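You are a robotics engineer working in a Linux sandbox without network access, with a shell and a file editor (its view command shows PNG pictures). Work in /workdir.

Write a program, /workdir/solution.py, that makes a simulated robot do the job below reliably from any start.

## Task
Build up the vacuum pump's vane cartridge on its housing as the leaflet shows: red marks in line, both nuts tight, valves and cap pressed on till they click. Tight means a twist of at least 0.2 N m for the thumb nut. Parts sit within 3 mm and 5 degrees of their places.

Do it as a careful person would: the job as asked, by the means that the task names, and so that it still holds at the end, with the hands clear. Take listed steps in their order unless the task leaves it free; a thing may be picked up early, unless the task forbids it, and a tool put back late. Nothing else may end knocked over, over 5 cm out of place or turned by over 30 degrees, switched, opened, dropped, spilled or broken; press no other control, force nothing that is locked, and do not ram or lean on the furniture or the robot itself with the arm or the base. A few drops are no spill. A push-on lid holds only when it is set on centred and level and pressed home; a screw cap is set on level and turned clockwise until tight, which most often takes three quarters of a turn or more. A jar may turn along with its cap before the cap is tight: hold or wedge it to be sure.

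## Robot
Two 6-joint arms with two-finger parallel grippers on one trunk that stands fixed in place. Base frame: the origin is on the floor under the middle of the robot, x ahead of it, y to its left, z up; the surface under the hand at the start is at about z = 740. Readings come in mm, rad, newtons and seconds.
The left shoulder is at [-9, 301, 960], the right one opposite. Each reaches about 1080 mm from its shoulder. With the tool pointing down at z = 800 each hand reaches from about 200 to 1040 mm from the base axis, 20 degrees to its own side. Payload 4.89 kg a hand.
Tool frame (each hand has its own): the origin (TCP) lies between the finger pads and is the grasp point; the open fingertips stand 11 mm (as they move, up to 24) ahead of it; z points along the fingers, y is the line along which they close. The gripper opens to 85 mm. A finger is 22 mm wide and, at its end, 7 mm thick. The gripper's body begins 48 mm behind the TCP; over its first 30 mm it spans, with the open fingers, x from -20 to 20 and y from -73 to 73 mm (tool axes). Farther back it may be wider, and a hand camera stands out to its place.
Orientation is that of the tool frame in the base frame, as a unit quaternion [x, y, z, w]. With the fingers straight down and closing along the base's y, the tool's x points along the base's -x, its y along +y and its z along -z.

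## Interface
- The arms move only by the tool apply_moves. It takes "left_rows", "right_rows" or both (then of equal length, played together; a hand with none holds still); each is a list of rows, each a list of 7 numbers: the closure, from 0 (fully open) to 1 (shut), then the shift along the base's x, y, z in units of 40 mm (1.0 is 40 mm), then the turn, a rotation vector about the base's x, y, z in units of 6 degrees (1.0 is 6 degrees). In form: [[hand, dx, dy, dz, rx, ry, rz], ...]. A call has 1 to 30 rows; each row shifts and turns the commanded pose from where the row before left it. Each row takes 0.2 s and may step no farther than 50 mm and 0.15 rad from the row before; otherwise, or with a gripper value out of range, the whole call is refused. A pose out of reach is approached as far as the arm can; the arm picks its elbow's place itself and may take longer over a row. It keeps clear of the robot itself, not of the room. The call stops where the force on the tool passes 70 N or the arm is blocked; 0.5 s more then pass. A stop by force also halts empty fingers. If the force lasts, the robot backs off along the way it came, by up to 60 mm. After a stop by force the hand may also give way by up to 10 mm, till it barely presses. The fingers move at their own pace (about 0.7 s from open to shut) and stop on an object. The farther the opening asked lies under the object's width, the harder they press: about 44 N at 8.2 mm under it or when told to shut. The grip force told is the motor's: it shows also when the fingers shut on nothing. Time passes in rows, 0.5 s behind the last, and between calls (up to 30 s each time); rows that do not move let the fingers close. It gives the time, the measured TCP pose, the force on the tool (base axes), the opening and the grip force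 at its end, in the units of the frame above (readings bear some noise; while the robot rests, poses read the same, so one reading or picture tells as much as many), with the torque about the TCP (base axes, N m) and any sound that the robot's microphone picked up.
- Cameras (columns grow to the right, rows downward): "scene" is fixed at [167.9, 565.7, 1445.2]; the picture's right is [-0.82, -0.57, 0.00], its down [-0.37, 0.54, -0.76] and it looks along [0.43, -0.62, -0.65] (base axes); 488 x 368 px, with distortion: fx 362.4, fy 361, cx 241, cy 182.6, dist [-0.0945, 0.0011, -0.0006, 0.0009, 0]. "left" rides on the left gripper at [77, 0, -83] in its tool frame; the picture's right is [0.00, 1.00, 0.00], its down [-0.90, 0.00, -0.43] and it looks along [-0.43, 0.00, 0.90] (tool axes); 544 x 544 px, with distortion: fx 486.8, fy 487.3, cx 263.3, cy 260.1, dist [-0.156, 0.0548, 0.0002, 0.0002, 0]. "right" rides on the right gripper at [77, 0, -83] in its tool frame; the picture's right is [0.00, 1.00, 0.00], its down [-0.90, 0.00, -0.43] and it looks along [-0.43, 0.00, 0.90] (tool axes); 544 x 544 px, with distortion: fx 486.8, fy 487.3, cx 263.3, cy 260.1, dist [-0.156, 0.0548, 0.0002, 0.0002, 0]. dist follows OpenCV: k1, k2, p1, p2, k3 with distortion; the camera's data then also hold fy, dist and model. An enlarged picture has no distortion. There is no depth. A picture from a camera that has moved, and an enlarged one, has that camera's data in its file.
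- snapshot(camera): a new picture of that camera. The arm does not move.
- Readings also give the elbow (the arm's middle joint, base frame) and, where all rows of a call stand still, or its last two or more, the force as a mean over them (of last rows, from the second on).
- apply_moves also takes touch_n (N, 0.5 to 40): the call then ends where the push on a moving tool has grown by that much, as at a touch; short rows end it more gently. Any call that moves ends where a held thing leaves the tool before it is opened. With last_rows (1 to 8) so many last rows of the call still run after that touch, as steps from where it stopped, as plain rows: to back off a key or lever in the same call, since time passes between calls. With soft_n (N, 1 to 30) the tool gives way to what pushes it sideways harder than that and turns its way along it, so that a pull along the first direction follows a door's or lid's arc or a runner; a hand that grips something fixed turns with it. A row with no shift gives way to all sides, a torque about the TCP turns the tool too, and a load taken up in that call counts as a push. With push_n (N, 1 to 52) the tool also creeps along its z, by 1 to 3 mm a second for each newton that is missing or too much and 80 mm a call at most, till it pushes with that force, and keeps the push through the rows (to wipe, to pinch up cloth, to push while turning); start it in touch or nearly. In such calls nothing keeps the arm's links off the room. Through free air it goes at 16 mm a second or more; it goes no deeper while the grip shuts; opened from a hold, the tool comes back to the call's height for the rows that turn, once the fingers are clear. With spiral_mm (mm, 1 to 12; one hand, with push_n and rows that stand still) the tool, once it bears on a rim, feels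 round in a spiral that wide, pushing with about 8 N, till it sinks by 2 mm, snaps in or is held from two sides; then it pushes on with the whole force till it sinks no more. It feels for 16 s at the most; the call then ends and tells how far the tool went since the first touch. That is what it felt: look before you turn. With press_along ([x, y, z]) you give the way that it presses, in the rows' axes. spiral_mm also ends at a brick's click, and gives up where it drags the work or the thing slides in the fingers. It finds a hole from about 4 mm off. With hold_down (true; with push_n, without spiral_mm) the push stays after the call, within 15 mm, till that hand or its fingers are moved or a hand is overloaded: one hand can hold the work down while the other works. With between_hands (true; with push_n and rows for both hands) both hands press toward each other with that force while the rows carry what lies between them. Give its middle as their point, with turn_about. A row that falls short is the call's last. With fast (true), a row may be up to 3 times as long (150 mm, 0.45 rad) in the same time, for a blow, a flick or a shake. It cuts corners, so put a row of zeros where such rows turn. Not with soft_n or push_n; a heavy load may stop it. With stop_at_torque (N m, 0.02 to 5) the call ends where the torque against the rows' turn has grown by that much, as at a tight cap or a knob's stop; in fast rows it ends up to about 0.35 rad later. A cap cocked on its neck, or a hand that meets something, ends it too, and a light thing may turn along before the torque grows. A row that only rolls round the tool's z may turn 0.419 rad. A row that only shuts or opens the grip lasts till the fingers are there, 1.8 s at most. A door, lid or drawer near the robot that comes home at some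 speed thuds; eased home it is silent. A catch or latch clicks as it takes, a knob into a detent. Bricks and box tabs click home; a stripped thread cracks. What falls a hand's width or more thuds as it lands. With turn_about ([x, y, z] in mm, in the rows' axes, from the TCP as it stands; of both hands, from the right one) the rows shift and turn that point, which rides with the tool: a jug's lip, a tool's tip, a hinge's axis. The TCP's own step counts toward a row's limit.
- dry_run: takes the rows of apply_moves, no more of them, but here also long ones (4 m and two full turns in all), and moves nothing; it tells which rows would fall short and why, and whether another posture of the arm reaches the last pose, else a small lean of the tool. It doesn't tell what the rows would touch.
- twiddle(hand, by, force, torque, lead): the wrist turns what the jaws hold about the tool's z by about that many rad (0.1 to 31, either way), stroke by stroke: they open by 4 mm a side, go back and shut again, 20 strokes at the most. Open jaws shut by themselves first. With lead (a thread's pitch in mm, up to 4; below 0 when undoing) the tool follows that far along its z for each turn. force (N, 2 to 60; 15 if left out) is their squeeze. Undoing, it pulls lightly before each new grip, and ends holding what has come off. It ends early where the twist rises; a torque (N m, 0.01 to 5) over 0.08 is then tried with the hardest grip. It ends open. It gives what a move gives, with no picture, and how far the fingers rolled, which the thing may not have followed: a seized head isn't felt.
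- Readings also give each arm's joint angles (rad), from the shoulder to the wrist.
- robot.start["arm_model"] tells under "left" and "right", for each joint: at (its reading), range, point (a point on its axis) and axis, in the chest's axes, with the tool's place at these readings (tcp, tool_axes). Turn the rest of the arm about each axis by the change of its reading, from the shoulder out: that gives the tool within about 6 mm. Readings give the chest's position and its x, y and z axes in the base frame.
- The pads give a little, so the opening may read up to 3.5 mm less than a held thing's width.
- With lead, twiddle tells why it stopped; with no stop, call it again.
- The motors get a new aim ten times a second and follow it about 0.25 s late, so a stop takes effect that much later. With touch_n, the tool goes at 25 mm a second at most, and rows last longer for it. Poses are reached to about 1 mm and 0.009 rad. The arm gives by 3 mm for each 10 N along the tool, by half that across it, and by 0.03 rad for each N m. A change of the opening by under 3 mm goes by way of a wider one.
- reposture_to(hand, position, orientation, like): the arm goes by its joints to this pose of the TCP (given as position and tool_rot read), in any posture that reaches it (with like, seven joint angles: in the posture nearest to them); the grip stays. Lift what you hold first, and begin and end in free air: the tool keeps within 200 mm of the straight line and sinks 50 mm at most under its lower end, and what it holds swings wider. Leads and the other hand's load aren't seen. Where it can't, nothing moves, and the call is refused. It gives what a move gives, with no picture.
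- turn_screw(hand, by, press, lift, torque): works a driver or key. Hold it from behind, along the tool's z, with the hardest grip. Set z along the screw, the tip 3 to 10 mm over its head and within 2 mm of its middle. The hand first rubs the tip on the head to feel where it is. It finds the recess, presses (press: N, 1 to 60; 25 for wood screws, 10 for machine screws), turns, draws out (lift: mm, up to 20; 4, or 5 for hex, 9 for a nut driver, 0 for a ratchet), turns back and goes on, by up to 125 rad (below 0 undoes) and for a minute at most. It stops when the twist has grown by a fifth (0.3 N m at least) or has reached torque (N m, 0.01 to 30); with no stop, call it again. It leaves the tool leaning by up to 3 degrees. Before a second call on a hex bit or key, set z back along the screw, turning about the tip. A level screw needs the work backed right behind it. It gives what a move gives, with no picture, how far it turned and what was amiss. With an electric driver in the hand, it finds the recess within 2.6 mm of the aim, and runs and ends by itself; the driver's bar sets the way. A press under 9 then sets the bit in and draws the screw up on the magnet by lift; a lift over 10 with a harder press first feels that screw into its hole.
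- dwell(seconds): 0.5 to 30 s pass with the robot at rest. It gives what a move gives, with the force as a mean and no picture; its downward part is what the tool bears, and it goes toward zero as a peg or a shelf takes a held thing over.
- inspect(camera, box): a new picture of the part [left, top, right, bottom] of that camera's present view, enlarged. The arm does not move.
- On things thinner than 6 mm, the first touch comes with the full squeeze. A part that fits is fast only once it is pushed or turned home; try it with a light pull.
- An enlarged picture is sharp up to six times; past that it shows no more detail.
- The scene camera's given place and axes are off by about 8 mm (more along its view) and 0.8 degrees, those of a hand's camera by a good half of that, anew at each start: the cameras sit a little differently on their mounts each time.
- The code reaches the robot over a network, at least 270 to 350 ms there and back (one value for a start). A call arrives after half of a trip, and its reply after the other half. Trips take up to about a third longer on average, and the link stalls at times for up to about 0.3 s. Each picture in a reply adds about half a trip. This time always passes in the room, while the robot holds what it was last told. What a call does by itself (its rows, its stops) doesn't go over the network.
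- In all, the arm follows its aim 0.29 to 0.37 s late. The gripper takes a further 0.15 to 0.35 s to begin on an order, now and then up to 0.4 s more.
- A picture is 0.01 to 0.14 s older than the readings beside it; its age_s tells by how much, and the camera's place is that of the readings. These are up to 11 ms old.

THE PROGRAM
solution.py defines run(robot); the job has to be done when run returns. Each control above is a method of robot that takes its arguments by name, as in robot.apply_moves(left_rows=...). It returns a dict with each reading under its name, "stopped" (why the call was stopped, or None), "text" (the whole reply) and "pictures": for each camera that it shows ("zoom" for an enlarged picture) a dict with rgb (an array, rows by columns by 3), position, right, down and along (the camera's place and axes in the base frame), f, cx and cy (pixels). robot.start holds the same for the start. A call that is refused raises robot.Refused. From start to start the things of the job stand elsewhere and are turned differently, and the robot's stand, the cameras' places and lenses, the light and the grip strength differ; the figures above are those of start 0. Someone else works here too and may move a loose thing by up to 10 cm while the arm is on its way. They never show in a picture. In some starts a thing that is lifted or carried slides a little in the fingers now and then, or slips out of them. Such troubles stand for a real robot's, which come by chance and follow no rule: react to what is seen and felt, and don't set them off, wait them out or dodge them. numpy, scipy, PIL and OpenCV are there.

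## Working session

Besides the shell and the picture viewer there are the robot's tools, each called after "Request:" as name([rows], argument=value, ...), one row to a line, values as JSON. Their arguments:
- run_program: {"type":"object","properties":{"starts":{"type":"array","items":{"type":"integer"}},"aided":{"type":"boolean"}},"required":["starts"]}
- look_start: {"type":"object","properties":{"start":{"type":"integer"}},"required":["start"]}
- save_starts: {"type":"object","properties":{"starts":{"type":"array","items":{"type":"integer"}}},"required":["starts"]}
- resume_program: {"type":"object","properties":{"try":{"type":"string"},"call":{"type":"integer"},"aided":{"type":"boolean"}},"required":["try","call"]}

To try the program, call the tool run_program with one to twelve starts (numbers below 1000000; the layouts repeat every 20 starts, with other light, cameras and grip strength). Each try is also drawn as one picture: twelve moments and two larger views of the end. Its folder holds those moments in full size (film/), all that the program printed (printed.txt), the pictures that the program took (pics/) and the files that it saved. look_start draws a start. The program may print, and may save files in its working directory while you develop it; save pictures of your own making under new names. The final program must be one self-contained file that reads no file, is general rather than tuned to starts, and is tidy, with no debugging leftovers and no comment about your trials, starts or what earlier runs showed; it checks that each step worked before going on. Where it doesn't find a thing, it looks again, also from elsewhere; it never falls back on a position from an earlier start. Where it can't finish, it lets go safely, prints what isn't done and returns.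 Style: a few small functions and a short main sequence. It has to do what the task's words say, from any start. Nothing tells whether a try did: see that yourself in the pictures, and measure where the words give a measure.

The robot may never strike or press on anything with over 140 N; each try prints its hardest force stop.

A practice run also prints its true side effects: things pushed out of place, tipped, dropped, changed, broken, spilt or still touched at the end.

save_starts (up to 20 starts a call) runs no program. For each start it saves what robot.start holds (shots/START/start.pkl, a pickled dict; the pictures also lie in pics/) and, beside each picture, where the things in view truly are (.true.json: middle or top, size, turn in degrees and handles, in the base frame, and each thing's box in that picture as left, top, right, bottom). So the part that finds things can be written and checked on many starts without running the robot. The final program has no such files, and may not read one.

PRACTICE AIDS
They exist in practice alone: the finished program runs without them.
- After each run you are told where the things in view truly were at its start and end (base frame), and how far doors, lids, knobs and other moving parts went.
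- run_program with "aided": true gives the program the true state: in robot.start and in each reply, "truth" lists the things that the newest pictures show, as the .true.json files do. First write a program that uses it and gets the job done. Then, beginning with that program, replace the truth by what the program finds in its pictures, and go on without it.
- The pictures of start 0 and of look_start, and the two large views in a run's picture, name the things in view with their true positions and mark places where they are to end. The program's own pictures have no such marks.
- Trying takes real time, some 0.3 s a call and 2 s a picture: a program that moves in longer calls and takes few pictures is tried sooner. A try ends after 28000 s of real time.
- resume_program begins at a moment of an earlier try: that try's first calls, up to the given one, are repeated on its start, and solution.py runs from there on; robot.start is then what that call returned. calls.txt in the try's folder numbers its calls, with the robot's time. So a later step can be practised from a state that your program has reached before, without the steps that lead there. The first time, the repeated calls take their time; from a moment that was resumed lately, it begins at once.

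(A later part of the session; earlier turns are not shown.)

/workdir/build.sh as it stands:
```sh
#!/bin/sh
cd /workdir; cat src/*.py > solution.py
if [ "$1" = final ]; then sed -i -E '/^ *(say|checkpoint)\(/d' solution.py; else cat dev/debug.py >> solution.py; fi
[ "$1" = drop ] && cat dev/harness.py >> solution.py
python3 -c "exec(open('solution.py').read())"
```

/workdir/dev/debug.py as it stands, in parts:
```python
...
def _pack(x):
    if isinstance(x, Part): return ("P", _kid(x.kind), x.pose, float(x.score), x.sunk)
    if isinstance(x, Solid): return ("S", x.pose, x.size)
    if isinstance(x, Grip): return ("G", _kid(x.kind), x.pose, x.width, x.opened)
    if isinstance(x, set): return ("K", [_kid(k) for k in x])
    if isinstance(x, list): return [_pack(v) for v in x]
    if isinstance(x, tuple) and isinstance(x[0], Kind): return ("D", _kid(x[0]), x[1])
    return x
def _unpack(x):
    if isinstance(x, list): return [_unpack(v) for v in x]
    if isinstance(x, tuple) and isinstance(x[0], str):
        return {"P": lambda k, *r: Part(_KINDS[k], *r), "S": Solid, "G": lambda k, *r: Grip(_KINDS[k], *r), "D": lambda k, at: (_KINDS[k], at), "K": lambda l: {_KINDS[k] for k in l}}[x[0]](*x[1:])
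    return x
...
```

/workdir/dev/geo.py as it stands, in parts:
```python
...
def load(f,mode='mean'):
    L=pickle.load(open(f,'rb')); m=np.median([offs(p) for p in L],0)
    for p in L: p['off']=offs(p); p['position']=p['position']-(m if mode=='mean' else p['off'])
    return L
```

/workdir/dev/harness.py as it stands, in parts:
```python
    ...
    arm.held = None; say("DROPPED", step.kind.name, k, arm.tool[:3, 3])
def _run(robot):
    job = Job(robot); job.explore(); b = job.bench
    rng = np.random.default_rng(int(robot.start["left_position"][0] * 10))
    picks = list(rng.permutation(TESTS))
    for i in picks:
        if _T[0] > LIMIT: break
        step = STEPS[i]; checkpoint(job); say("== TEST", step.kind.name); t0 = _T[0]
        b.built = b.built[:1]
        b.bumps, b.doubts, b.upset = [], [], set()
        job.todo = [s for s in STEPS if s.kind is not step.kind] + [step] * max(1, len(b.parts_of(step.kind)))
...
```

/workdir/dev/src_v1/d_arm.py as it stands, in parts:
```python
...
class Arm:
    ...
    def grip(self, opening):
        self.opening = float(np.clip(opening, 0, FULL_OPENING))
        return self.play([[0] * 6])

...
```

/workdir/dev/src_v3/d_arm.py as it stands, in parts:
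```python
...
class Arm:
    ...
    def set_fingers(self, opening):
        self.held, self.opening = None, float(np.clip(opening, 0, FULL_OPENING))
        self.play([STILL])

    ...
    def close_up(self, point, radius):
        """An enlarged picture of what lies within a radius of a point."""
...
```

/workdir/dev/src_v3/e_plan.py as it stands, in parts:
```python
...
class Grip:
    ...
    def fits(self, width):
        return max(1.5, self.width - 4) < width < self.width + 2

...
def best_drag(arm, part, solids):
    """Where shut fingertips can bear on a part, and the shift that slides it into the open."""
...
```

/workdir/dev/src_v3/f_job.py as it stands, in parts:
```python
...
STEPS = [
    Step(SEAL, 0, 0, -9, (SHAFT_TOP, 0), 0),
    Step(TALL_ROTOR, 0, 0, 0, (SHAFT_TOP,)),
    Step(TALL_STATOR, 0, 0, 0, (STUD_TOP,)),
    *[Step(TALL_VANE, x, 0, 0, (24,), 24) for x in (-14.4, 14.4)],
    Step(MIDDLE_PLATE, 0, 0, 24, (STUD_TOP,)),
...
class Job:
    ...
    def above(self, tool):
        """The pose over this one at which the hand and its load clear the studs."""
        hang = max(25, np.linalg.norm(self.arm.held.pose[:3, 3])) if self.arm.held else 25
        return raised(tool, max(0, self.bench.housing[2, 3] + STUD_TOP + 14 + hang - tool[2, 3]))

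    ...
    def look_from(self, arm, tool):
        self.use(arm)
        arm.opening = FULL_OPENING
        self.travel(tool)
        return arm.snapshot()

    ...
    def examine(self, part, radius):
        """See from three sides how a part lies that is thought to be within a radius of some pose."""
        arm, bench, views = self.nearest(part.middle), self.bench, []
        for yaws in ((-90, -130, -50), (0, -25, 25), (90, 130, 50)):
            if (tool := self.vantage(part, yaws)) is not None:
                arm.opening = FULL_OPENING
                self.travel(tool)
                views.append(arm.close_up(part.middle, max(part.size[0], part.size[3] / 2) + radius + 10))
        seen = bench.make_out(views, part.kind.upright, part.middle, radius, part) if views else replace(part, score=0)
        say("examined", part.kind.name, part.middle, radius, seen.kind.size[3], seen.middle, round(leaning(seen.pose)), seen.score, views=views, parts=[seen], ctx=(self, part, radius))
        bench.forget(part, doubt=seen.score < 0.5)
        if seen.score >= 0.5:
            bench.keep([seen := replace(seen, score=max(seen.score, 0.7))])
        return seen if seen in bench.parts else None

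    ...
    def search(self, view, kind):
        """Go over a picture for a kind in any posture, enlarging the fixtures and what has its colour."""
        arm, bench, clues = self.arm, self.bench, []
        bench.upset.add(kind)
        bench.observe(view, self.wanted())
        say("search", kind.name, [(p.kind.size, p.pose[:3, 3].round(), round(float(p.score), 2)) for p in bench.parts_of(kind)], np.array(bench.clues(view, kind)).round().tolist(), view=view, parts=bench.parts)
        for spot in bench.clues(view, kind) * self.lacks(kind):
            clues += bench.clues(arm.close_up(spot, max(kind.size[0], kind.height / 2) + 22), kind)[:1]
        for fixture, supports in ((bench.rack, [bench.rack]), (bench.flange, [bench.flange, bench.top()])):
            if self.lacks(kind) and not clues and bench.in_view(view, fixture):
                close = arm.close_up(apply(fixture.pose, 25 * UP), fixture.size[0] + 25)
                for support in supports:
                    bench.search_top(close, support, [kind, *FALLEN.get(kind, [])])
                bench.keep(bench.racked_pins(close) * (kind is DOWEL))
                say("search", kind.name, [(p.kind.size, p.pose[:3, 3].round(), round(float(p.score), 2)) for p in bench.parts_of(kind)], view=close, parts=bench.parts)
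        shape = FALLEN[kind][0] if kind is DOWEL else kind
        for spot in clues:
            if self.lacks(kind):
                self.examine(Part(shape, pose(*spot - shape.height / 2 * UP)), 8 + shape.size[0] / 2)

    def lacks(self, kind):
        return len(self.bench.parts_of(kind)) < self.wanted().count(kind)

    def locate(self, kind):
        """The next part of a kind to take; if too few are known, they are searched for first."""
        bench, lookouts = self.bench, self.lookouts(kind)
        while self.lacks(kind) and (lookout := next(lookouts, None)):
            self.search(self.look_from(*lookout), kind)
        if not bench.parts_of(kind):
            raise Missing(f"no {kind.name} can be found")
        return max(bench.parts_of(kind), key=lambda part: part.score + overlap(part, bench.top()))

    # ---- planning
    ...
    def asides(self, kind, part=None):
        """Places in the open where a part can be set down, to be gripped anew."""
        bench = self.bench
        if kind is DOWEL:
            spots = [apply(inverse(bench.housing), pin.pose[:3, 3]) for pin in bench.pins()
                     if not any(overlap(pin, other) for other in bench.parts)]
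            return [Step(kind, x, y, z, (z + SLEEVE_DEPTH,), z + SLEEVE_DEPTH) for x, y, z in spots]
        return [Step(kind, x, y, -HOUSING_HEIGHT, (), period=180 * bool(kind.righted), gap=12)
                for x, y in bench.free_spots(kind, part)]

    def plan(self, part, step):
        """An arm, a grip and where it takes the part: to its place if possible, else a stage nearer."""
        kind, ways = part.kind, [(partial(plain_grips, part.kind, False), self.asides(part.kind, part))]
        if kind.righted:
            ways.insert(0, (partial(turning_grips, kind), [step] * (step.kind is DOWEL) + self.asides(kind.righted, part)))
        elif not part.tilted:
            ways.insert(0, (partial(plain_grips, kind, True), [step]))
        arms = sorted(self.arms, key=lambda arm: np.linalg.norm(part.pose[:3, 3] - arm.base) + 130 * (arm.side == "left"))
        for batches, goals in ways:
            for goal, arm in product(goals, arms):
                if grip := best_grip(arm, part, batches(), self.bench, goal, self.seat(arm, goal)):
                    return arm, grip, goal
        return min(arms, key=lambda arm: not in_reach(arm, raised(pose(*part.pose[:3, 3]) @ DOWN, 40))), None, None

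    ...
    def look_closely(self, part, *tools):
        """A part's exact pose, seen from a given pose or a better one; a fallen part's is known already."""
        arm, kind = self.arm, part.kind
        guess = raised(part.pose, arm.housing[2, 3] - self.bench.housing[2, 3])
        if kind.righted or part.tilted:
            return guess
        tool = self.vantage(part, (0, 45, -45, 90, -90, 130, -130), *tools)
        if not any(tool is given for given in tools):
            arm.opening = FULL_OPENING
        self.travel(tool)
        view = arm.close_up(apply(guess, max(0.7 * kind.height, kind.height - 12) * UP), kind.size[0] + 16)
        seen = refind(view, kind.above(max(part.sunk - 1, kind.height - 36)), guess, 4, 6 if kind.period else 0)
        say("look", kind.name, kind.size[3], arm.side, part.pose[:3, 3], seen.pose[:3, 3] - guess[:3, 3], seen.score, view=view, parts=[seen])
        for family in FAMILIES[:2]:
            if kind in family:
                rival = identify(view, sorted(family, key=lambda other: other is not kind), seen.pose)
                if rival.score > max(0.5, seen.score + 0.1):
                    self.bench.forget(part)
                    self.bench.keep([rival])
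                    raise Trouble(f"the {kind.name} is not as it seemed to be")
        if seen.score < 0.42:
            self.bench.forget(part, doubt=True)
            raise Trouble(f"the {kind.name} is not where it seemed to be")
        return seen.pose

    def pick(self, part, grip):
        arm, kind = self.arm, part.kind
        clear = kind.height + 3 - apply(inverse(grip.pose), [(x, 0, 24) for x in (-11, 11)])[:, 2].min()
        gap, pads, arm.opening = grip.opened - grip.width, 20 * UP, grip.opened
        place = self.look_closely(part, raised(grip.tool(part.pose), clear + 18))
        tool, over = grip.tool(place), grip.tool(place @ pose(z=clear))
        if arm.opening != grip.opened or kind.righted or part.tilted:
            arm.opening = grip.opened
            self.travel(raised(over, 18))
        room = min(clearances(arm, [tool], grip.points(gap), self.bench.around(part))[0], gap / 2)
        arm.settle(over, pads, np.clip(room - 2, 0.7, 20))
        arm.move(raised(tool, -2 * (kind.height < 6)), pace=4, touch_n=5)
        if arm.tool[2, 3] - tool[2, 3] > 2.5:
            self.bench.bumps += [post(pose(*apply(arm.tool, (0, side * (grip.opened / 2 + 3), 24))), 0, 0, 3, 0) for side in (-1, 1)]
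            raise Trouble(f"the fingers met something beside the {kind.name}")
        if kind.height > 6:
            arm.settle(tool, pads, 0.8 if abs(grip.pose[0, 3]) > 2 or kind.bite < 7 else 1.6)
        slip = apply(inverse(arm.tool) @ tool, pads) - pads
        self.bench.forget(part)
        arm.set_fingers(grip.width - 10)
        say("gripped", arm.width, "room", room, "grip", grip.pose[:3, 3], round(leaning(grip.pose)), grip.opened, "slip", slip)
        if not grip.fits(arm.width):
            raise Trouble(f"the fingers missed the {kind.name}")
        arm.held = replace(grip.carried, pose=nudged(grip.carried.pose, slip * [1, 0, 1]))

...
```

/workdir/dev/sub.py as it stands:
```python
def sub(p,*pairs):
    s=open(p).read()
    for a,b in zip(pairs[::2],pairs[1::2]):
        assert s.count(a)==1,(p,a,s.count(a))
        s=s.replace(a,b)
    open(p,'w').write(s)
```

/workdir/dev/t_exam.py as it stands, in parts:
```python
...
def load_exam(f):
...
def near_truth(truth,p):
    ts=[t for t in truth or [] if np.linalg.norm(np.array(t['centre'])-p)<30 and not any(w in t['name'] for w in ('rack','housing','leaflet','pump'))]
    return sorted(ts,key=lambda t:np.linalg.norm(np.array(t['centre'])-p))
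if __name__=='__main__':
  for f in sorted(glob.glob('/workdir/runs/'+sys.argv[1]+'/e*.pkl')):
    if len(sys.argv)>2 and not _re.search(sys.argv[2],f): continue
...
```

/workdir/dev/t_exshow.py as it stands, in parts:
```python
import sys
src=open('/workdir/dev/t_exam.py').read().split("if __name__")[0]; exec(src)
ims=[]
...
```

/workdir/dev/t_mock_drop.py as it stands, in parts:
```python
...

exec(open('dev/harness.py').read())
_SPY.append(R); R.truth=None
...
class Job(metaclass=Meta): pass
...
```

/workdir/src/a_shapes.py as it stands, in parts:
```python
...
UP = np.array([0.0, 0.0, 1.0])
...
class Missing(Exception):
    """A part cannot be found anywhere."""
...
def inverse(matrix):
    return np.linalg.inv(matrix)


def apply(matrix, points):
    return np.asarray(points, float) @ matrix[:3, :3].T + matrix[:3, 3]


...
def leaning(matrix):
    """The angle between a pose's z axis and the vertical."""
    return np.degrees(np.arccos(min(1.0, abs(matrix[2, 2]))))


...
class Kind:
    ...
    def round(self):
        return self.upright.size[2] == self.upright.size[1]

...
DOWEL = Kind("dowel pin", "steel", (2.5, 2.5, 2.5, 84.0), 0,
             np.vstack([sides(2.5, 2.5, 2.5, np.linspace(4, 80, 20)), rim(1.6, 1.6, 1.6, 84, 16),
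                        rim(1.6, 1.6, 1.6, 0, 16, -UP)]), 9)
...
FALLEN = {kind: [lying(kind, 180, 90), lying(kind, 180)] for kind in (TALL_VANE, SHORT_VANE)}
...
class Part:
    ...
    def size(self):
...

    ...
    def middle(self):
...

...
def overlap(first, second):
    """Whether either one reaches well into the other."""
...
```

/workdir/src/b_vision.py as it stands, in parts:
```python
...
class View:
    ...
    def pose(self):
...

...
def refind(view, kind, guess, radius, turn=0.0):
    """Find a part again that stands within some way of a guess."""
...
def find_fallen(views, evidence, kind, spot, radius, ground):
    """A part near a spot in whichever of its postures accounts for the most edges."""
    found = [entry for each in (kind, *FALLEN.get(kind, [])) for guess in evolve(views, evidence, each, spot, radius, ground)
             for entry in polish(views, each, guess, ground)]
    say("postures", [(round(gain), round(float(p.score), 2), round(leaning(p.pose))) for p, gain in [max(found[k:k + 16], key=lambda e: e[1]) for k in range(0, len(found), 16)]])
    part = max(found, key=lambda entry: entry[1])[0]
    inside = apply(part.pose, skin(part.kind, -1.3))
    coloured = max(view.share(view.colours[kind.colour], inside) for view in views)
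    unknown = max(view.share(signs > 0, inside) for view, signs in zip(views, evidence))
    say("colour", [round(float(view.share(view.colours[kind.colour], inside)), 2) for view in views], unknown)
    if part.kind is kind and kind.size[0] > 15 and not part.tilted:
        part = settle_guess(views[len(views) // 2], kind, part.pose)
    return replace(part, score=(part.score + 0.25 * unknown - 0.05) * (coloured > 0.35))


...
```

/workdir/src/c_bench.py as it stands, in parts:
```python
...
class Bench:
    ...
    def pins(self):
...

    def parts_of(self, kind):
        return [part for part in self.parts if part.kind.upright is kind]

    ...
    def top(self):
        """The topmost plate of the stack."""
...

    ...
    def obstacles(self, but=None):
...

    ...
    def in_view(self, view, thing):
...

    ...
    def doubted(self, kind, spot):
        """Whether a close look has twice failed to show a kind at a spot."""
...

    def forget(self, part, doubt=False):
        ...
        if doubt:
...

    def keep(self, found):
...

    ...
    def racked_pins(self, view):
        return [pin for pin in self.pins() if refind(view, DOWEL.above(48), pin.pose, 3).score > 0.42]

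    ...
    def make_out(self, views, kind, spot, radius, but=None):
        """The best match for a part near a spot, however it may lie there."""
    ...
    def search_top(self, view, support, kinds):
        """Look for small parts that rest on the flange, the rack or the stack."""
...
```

View /tmp/a.png

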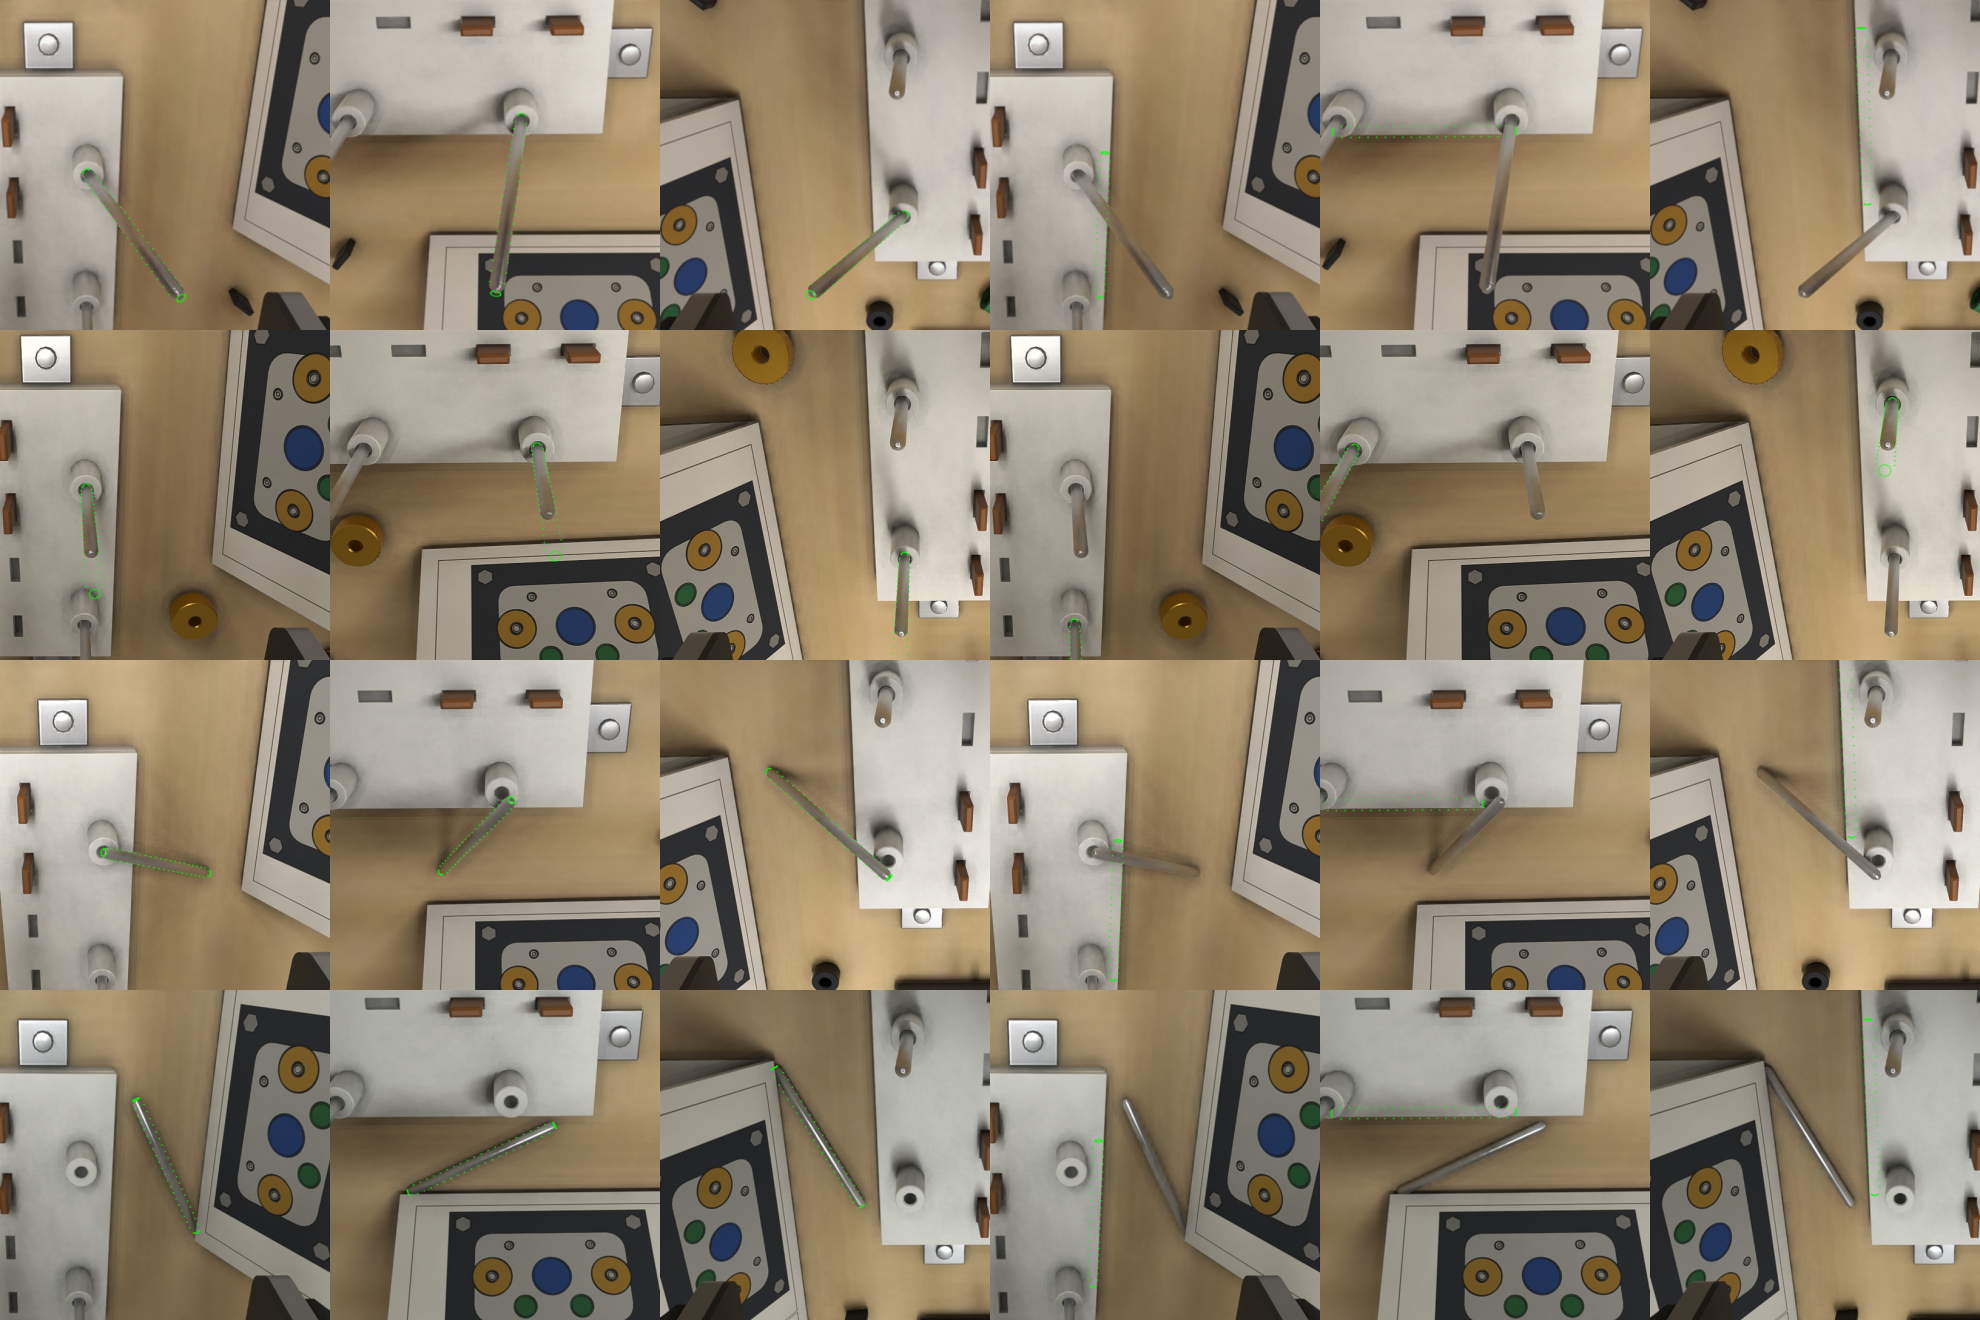

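```bash
cd /workdir && export OMP_NUM_THREADS=1 OPENBLAS_NUM_THREADS=1 && python3 - <<'E'
exec(open('dev/sub.py').read())
sub('src/b_vision.py','''    return replace(part, score=(part.score + 0.25 * unknown - 0.05) * (coloured > 0.35))
''','''    possible = coloured > 0.35 and (part.kind is not DOWEL or part.tilted)
    return replace(part, score=(part.score + 0.25 * unknown - 0.05) * possible)
''')
sub('src/c_bench.py','''    def parts_of(self, kind):''','''    def empty_sleeves(self):
        return [pin for pin in self.pins() if not any(overlap(pin, part) for part in self.parts_of(DOWEL))]

    def parts_of(self, kind):''',
'''        return [pin for pin in self.pins() if refind(view, DOWEL.above(48), pin.pose, 3).score > 0.42]''',
'''        return [pin for pin in self.empty_sleeves() if refind(view, DOWEL.above(48), pin.pose, 3).score > 0.42]''')
sub('src/f_job.py','''        bench.forget(part, doubt=seen.score < 0.5)
        if seen.score >= 0.5:
''','''        bench.forget(part, doubt=seen.score < 0.55)
        if seen.score >= 0.55:
''',
'''            if self.lacks(kind) and not clues and bench.in_view(view, fixture):
                close = arm.close_up(apply(fixture.pose, 25 * UP), fixture.size[0] + 25)
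                for support in supports:
                    bench.search_top(close, support, [kind, *FALLEN.get(kind, [])])
                bench.keep(bench.racked_pins(close) * (kind is DOWEL))
''','''            if self.lacks(kind) and (kind is DOWEL or not clues) and bench.in_view(view, fixture):
                close = arm.close_up(apply(fixture.pose, 25 * UP), fixture.size[0] + 25)
                if kind is DOWEL and fixture is bench.rack:
                    bench.keep(bench.racked_pins(close))
                    clues += [pin.middle for pin in bench.empty_sleeves() if not bench.doubted(kind, pin.middle)]
                for support in supports * (not clues):
                    bench.search_top(close, support, [kind, *FALLEN.get(kind, [])])
''',
'''        bench, lookouts = self.bench, self.lookouts(kind)
        while self.lacks(kind) and (lookout := next(lookouts, None)):
            self.search(self.look_from(*lookout), kind)
        if not bench.parts_of(kind):
            raise Missing(f"no {kind.name} can be found")
        return max(bench.parts_of(kind), key=lambda part: part.score + overlap(part, bench.top()))
''','''        for _ in range(2):
            bench, lookouts = self.bench, self.lookouts(kind)
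            while self.lacks(kind) and (lookout := next(lookouts, None)):
                self.search(self.look_from(*lookout), kind)
            if bench.parts_of(kind):
                return max(bench.parts_of(kind), key=lambda part: part.score + overlap(part, bench.top()))
            bench.doubts = []
        raise Missing(f"no {kind.name} can be found")
''',
'''            spots = [apply(inverse(bench.housing), pin.pose[:3, 3]) for pin in bench.pins()
                     if not any(overlap(pin, other) for other in bench.parts)]
''','''            spots = [apply(inverse(bench.housing), pin.pose[:3, 3]) for pin in bench.empty_sleeves()]
''',
'''        elif not part.tilted:
''','''        elif kind is DOWEL or not part.tilted:
''',
'''        self.bench.forget(part)
        arm.set_fingers(grip.width - 10)
''','''        arm.set_fingers(grip.width - 10)
        self.bench.forget(part, doubt=not grip.fits(arm.width))
''',
'''        self.bench.forget(part)
        arm.opening = 0.0
''','''        self.bench.forget(part, doubt=True)
        arm.opening = 0.0
''')
E
cat > dev/t_explan.py <<'E'
import sys,os
src=open('/workdir/dev/t_exam.py').read().split("if __name__")[0]; exec(src)
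for f in sorted(glob.glob('/workdir/runs/'+sys.argv[1]+'/e*.pkl')):
    if len(sys.argv)>2 and not _re.search(sys.argv[2],f): continue
    j,part,radius,seen,truth,views=load_exam(f); b=j.bench; c='/tmp/seen_'+f.split('runs/')[1].replace('/','_')
    if os.path.exists(c): seen=_unpack(pickle.load(open(c,'rb')))
    else:
        seen=b.make_out(views,part.kind.upright,part.middle,radius,part)
        if seen.score<0.55 and seen.kind.upright is DOWEL: seen=max([b.make_out(views,DOWEL,p.middle,29) for p in b.empty_sleeves()]+[seen],key=lambda p:p.score)
        pickle.dump(_pack(seen),open(c,'wb'))
    ts=near_truth(truth,seen.middle); t=ts[0] if ts else None
    head=f"{f.split('/')[-2][-2:]} {f[-8:-4]} {part.kind.name[:10]:10} {seen.score:.2f} h{seen.kind.height:4.1f} lean{leaning(seen.pose):3.0f} {seen.middle.round()} e{np.linalg.norm(seen.middle-t['centre']) if t and t['name']==seen.kind.name else -1:.1f}"
    if seen.score<0.55: print(head); continue
    b.forget(part); b.keep([seen]); 
    step=[s for s in STEPS if s.kind is seen.kind.upright][0]
    t0=time.time(); arm,grip,goal=j.plan(seen,step)
    if grip and goal is step and not grip.turned and not seen.tilted and '-a' not in sys.argv: continue
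    if grip: what=f"{'turn' if grip.turned else 'plain'} lean{leaning(grip.pose):.0f} gap{grip.opened-grip.width:.0f} {'direct' if goal is step else 'aside'}"
    else:
        way=best_drag(arm,seen,b.obstacles(but=seen)); what='DRAG '+str(way[1].round()) if way else 'NONE'
    print(head,arm.side,what,f'{time.time()-t0:.0f}s',flush=True)
E
rm -f /tmp/seen_*; (timeout 570 python3 dev/t_explan.py '015_start6*' > /tmp/pl_a.txt 2>&1 &
timeout 570 python3 dev/t_explan.py '015_start7*' > /tmp/pl_b.txt 2>&1; wait); cat /tmp/pl_a.txt /tmp/pl_b.txt
```

```text
60 0068 dowel pin  0.87 h 5.0 lean 19 [ 699. -274.  755.] e0.2 left turn lean35 gap13 direct 2s
60 0088 thumb nut  0.84 h24.9 lean  0 [ 699. -352.  752.] e-1.0 right plain lean0 gap13 aside 1s
60 0109 short vane 1.09 h 3.9 lean  0 [647.   1. 742.] e0.6 right plain lean0 gap13 aside 1s
60 0131 tall vane  1.11 h 3.9 lean  0 [ 701. -150.  742.] e1.0 right turn lean42 gap5 aside 0s
60 0169 tall vane  1.10 h 3.9 lean  0 [ 701. -150.  742.] e1.0 right turn lean42 gap5 aside 0s
60 0190 short vane 1.07 h 3.9 lean  0 [648.   1. 742.] e0.7 right plain lean0 gap5 aside 2s
60 0212 dowel pin  0.95 h 5.0 lean  3 [ 725. -348.  745.] e0.3 right DRAG [ 28. -35.   0.] 7s
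60 0231 exhaust va 1.11 h12.0 lean  0 [ 526. -279.  746.] e-1.0 right turn lean61 gap13 aside 1s
61 0089 thumb nut  0.99 h15.0 lean  0 [ 662. -276.  748.] e0.7 right turn lean55 gap13 aside 0s
61 0115 dowel pin  0.75 h 5.0 lean 35 [ 793. -238.  765.] e0.6 right turn lean42 gap13 direct 1s
61 0152 dowel pin  0.83 h 5.0 lean  5 [ 744. -164.  758.] e0.6 right turn lean42 gap5 direct 1s
61 0172 tall vane  1.01 h 3.9 lean  0 [ 728. -155.  742.] e0.6 right plain lean0 gap5 aside 2s
61 0193 short vane 1.08 h 3.9 lean  0 [ 653. -223.  742.] e0.5 right turn lean55 gap13 aside 0s
61 0231 short vane 1.08 h 3.9 lean  0 [ 653. -223.  742.] e0.5 right turn lean55 gap13 aside 0s
61 0250 exhaust va 1.14 h12.0 lean  0 [521.  78. 746.] e-1.0 right turn lean61 gap13 aside 0s
63 0068 dowel pin  0.96 h 5.0 lean  0 [ 667. -214.  742.] e0.8 right turn lean42 gap13 direct 0s
63 0087 bearing ca 1.07 h12.0 lean  0 [663.  17. 745.] e-1.0 right turn lean55 gap13 aside 0s
63 0109 short vane 1.01 h 3.9 lean  0 [611.  31. 741.] e0.8 right turn lean61 gap13 aside 0s
63 0169 dowel pin  0.94 h 5.0 lean  0 [ 667. -214.  742.] e0.8 right turn lean42 gap13 direct 0s
63 0335 tall vane  1.02 h 3.9 lean  0 [ 715. -177.  741.] e0.7 right DRAG [-36.  27.   0.] 7s
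63 0361 tall vane  1.01 h 3.9 lean  0 [ 715. -177.  741.] e0.7 right DRAG [-36.  27.   0.] 5s
65 0067 short vane 1.04 h15.6 lean  0 [ 612. -453.  747.] e0.6 right plain lean12 gap13 aside 2s
65 0087 dowel pin  0.64 h 5.0 lean  0 [ 836. -238.  742.] e-1.0 right NONE 4s
65 0124 short vane 1.07 h 3.9 lean  0 [ 490. -389.  742.] e0.7 right turn lean61 gap13 aside 0s
65 0145 exhaust va 1.14 h12.0 lean  0 [ 510. -424.  746.] e-1.0 right turn lean61 gap13 aside 0s
65 0185 dowel pin  1.00 h 5.0 lean  0 [ 686. -174.  742.] e0.2 right turn lean42 gap13 direct 1s
65 0206 tall vane  1.10 h 3.9 lean  0 [ 740. -222.  759.] e0.5 right plain lean0 gap13 aside 3s
65 0247 tall vane  1.11 h 3.9 lean  0 [ 740. -222.  759.] e0.4 right turn lean42 gap13 aside 0s
68 0083 dowel pin  0.98 h 5.0 lean  0 [ 710. -151.  742.] e0.6 right DRAG [45.  7.  0.] 5s
68 0140 tall vane  1.04 h 3.9 lean 15 [ 757. -163.  746.] e0.8 right DRAG [45. -5.  0.] 8s
68 0160 exhaust va 0.92 h14.0 lean  0 [659. -92. 747.] e-1.0 right DRAG [-35. -28.   0.] 6s
68 0209 thumb nut  0.96 h15.0 lean  0 [781. -74. 747.] e0.4 right plain lean12 gap8 aside 18s
68 0232 dowel pin  0.76 h 5.0 lean  0 [ 696. -149.  742.] e13.8 right turn lean42 gap13 direct 0s
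69 0068 thumb nut  0.83 h24.9 lean  0 [ 903. -368.  752.] e0.7 right turn lean42 gap13 aside 0s
69 0089 tall vane  0.88 h 3.9 lean  0 [ 741. -215.  759.] e0.5 right plain lean0 gap13 aside 1s
69 0110 exhaust va 0.85 h14.0 lean  0 [800.  43. 747.] e-1.0 right turn lean42 gap13 aside 0s
69 0134 short vane 0.73 h 3.9 lean  0 [680. -18. 754.] e0.9 right DRAG [-42.  16.   0.] 3s
69 0174 dowel pin  0.78 h 5.0 lean 18 [ 784. -168.  754.] e0.5 right turn lean42 gap13 direct 0s
69 0227 tall vane  1.11 h 3.9 lean  0 [ 699. -139.  742.] e0.5 right plain lean0 gap13 aside 2s
69 0251 short vane 1.10 h12.5 lean  0 [ 292. -311.  746.] e0.8 right turn lean61 gap13 aside 0s
69 0273 dowel pin  0.37 h 5.0 lean  0 [ 777. -293.  757.] e-1.0
70 0067 bearing ca 1.09 h12.0 lean  0 [ 632. -293.  746.] e-1.0 right turn lean55 gap13 aside 1s
70 0088 short vane 1.04 h 3.9 lean  0 [ 400. -252.  742.] e0.5 right turn lean61 gap13 aside 0s
70 0108 dowel pin  0.90 h 5.0 lean  0 [ 808. -176.  742.] e0.6 right plain lean0 gap13 aside 1s
70 0150 dowel pin  0.90 h 5.0 lean  0 [ 808. -176.  742.] e0.6 right plain lean0 gap13 aside 5s
70 0185 tall vane  1.11 h 3.9 lean  0 [ 658. -201.  742.] e0.5 right turn lean42 gap13 aside 1s
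71 0068 thumb nut  0.89 h15.0 lean 25 [ 524. -443.  749.] e-1.0 right plain lean0 gap13 aside 0s
71 0087 exhaust va 0.88 h14.0 lean  0 [ 713. -201.  746.] e1.0 right plain lean0 gap8 aside 1s
71 0107 dowel pin  0.64 h84.0 lean 22 [ 778. -279.  815.] e0.7 right plain lean0 gap13 direct 0s
71 0129 tall vane  1.02 h12.5 lean  0 [ 718. -269.  762.] e0.7 right turn lean61 gap13 aside 1s
71 0159 bearing ca 1.04 h12.0 lean  0 [ 635. -405.  745.] e-1.0 right turn lean55 gap13 aside 0s
71 0182 exhaust va 0.87 h14.0 lean  0 [ 713. -201.  746.] e1.1 right plain lean0 gap13 aside 2s
71 0203 tall vane  0.95 h12.5 lean  0 [ 718. -269.  762.] e0.6 right turn lean42 gap13 aside 0s
71 0244 dowel pin  0.93 h 5.0 lean  0 [ 687. -218.  742.] e0.4 right turn lean35 gap8 direct 1s
73 0069 short vane 1.04 h15.6 lean  0 [700.  13. 748.] e0.4 right plain lean12 gap13 aside 4s
73 0093 short vane 1.10 h 3.9 lean  0 [ 478. -450.  742.] e0.6 right turn lean61 gap13 aside 0s
73 0113 bearing ca 1.02 h24.3 lean  0 [ 808. -409.  752.] e-1.0 right plain lean0 gap13 aside 0s
73 0138 tall vane  1.10 h 3.9 lean  0 [ 752. -195.  759.] e1.0 right turn lean42 gap5 aside 0s
73 0163 tall vane  1.11 h 3.9 lean  0 [ 733. -216.  759.] e0.3 right turn lean42 gap13 aside 0s
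73 0206 dowel pin  0.80 h 5.0 lean 20 [ 748. -175.  756.] e0.4 right turn lean35 gap13 direct 1s
73 0227 exhaust va 1.13 h12.0 lean  0 [ 688. -456.  746.] e-1.0 right turn lean61 gap13 aside 0s
73 0266 dowel pin  0.70 h 5.0 lean  0 [ 741. -305.  759.] e0.7 right turn lean42 gap13 direct 0s
76 0082 dowel pin  0.69 h 5.0 lean  0 [ 910. -239.  742.] e1.0 right DRAG [ -5. -45.   0.] 6s
76 0101 exhaust va 1.07 h14.0 lean  0 [ 870. -397.  746.] e-1.0 right plain lean0 gap13 aside 0s
76 0121 tall vane  1.12 h 3.9 lean  0 [ 778. -264.  741.] e1.2 right plain lean0 gap13 aside 2s
76 0144 short vane 1.05 h 3.9 lean  0 [ 892. -135.  741.] e0.8 right plain lean0 gap13 aside 1s
76 0180 tall vane  1.12 h 3.9 lean  0 [ 778. -265.  741.] e1.0 right plain lean0 gap13 aside 2s
76 0222 dowel pin  0.84 h 5.0 lean  0 [ 855. -153.  742.] e0.3 right DRAG [ 36. -27.   0.] 9s
76 0246 short vane 1.04 h 3.9 lean  0 [ 893. -135.  741.] e0.9 right plain lean0 gap13 aside 1s
77 0094 thumb nut  1.07 h15.0 lean  0 [ 649. -438.  748.] e-1.0 right plain lean12 gap13 aside 1s
77 0159 short vane 0.97 h 3.9 lean  0 [ 718. -152.  742.] e0.4 right plain lean0 gap13 aside 2s
77 0193 tall vane  0.99 h12.5 lean  0 [ 755. -502.  746.] e0.7 right turn lean42 gap13 aside 0s
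77 0214 dowel pin  0.56 h 5.0 lean  0 [ 715. -127.  743.] e-1.0 right NONE 5s
77 0263 tall vane  0.98 h12.5 lean  0 [ 755. -502.  746.] e0.7 right turn lean42 gap13 aside 0s
77 0304 dowel pin  0.83 h 5.0 lean 13 [ 741. -138.  751.] e0.4 right DRAG [35. 28.  0.] 5s
78 0090 bearing ca 1.07 h12.0 lean  0 [814. -45. 745.] e-1.0 right turn lean42 gap13 aside 1s
78 0112 tall vane  1.12 h 3.9 lean  0 [ 730. -272.  758.] e1.2 right turn lean42 gap13 aside 0s
78 0132 dowel pin  0.74 h 5.0 lean  0 [ 812. -229.  741.] e0.9 right plain lean0 gap13 aside 3s
78 0178 short vane 1.01 h 3.9 lean  0 [ 603. -196.  741.] e1.3 left turn lean61 gap13 aside 0s
78 0193 short vane 1.00 h 3.9 lean  0 [ 603. -197.  741.] e1.2 left turn lean61 gap13 aside 0s
78 0213 exhaust va 1.10 h12.0 lean  0 [ 668. -204.  745.] e-1.0 right turn lean61 gap13 aside 0s
78 0236 dowel pin  0.76 h 5.0 lean  0 [ 609. -323.  741.] e0.9 right turn lean42 gap13 direct 0s
```

```bash
cd /workdir && export OMP_NUM_THREADS=1 OPENBLAS_NUM_THREADS=1 && python3 - <<'E'
exec(open('dev/sub.py').read())
sub('dev/harness.py','''def _run(robot):
    job = Job(robot)''','''_real_run = _run
def _run(robot):
    if not robot.start.get("truth"): return _real_run(robot)
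    job = Job(robot)''')
E
./build.sh && cat dev/t_mock_drop.py && (timeout 500 python3 dev/t_mock.py 9 2>&1 | tail -4 | cut -c1-200 & timeout 500 python3 dev/t_mock_drop.py 9 2>&1 | tail -12 | cut -c1-200; wait); python3 -m pyflakes solution.py 2>&1 | head
```

```text
exec(open('/workdir/dev/lib.py').read())
def say(*a,**k):
    if VERB: print(f'{R.t:.0f}s',*a)
VERB=True
class Mock(FakeRobot):
    def __init__(s,k):
        super().__init__(k); s.t=0; s.n=0; s.T={}; s.w={'left':85.3,'right':85.3}; s.obj=0
        for h in s.w:
            s.T[h]=pose(*s.start[h+'_position']); s.T[h][:3,:3]=Rotation.from_quat(s.start[h+'_tool_rot']).as_matrix()
    def rep(s,text='',stopped=None):
        r={'text':text,'stopped':stopped,'t':s.t}; s.n+=1
        for h in s.w: r[h+'_position']=s.T[h][:3,3].copy(); r[h+'_tool_rot']=Rotation.from_matrix(s.T[h][:3,:3]).as_quat(); r[h+'_width']=s.w[h]
        return r
    def apply_moves(s,left_rows=None,right_rows=None,**o):
        h='left' if left_rows else 'right'; rows=left_rows or right_rows
        assert 0<len(rows)<=30
        for r in rows:
            assert np.linalg.norm(r[1:4])*40<=50.01 and np.radians(np.linalg.norm(r[4:])*6)<=.15 and 0<=r[0]<=1,r
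            s.T[h]=nudged(s.T[h],np.array(r[1:4])*40,np.array(r[4:])*6)
            w=85.3*(1-r[0]); s.w[h]=max(w,s.obj-1) 
            if w>s.obj>0 and s.closed: s.obj=0
            s.closed=w<s.obj
            s.t+=max(.2,np.linalg.norm(r[1:4])*40/25*('touch_n' in o))
        s.t+=.95
        return s.rep('snap' if o.get('touch_n',0)>20 else '')
    def pic(s,h):
        c=s.T[h]@MOUNT; s.t+=.6
        return dict(rgb=np.zeros((544,544,3),np.uint8),f=486.,cx=272.,cy=272.,position=c[:3,3],right=c[:3,0],down=c[:3,1],along=c[:3,2])
    def snapshot(s,camera): return {'pictures':{camera:s.pic(camera)}}
    def inspect(s,camera,box): assert box[0]>=0 and box[2]<=544; return {'pictures':{'zoom':s.pic(camera)}}
    def twiddle(s,hand,**k): s.t+=50; s.obj=0; s.w[hand]=33; return s.rep('','the twist at the wrist rose to the torque asked for')
k=sys.argv[1]; d=glob.glob(f'runs/00[78]_start{k}')[0]
V,T,H=calibrated_log(d); R=Mock(k); R.closed=False
j=Job(R); j.bench=b=Bench(H,V)
for a in j.arms: a.housing=H
for v in V: b.observe(v,j.wanted())
for v in calibrated_log(d,True): b.search_top(v,b.flange,[SHORT_VANE])
shows_colour=lambda *a:True; identify=lambda v,f,g:Part(f[0],g,.8)
Bench.observe=Bench.search_top=Bench.watch_rotor=lambda *a:None
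refind=lambda v,k,g,*a:Part(k,g,.8); fit=lambda v,k,g,*a:Part(k,g,.8); find_over=lambda v,k,g,*a:Part(k,g,.8)
_pick=Job.pick
def pick(s,part,grip): R.obj=grip.width; R.closed=False; _pick(s,part,grip)
Job.pick=pick

exec(open('dev/harness.py').read())
_SPY.append(R); R.truth=None
class J2(Job):
    pass
_J=Job
def Job_(robot): return j
j.explore=lambda:None
import builtins
_oldJob=Job
class Meta(type):
    def __call__(c,*a): return j
    def __getattr__(c,n): return getattr(_oldJob,n)
    def __setattr__(c,n,v): setattr(_oldJob,n,v)
class Job(metaclass=Meta): pass
checkpoint=lambda j:None
TESTS=[0,1,3,3,8,8,11,11,13,15,17,18]; LIMIT=9999
rng=np.random.default_rng(0)
def search(self,view,kind):
    ks=[kind,*FALLEN.get(kind,[])]; k=ks[rng.integers(min(1,len(ks)-1),len(ks))]; tilt=rng.choice([0,0,12])
    b.keep([Part(k,b.floor@pose(rng.uniform(-150,150),rng.uniform(-330,-280),k.size[0]*np.sin(np.radians(tilt)),rng.uniform(0,360),tilt),.8)])
Bench.make_out=lambda s,v,k,spot,r,but:but
_oldJob.search=search
_run(R)
677s pressed 22 859.8656014394085 1
683s check exhaust valve True [0. 0. 0.] 0.0 0.8
683s rotor [0. 0.] -0.0
687s plan (7, 7, 7, 12) [682.99  23.16 740.  ] -0.0 right plain direct
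690s look exhaust valve 12 right [682.99  23.16 740.  ] [0. 0. 0.] 0.8
693s gripped 13 room 6.0 grip [ 7.   0.  30.2] 0 27 slip [ 0.  0. -0.]
698s in hand 13 [ 0. -0. -0.] [-0.  0.  0.] 0.8 [ 0. -0.  2.] [-0.  0.  0.] 0.8 
701s off by [-0.  0.  0.] [0. 0. 0.]
703s lowered -2.0
705s pressed 22 859.8656014394085 1
710s check exhaust valve True [0. 0. 0.] 0.0 0.8
710s rotor [0. 0.] -0.0
bearing cap right 29s 12 cpu 0.4
exhaust valve right 25s 12 cpu 6.9
exhaust valve right 27s 12 cpu 14.6
714.0500000000037 245
python3.13: No module named pyflakes
```

```bash
cd /workdir && sed -i 's/^_SPY.append(R); R.truth=None/_SPY.append(R); R.truth=None; R.start["truth"]=1/' dev/t_mock_drop.py && rm -rf dev/src_v4 && cp -r src dev/src_v4 && ./build.sh && grep -c harness solution.py; wc -l solution.py; df -h /workdir | tail -1
```

```text
0
1979 solution.py
/dev/vda        252G  5.9G   76G   8% /
```

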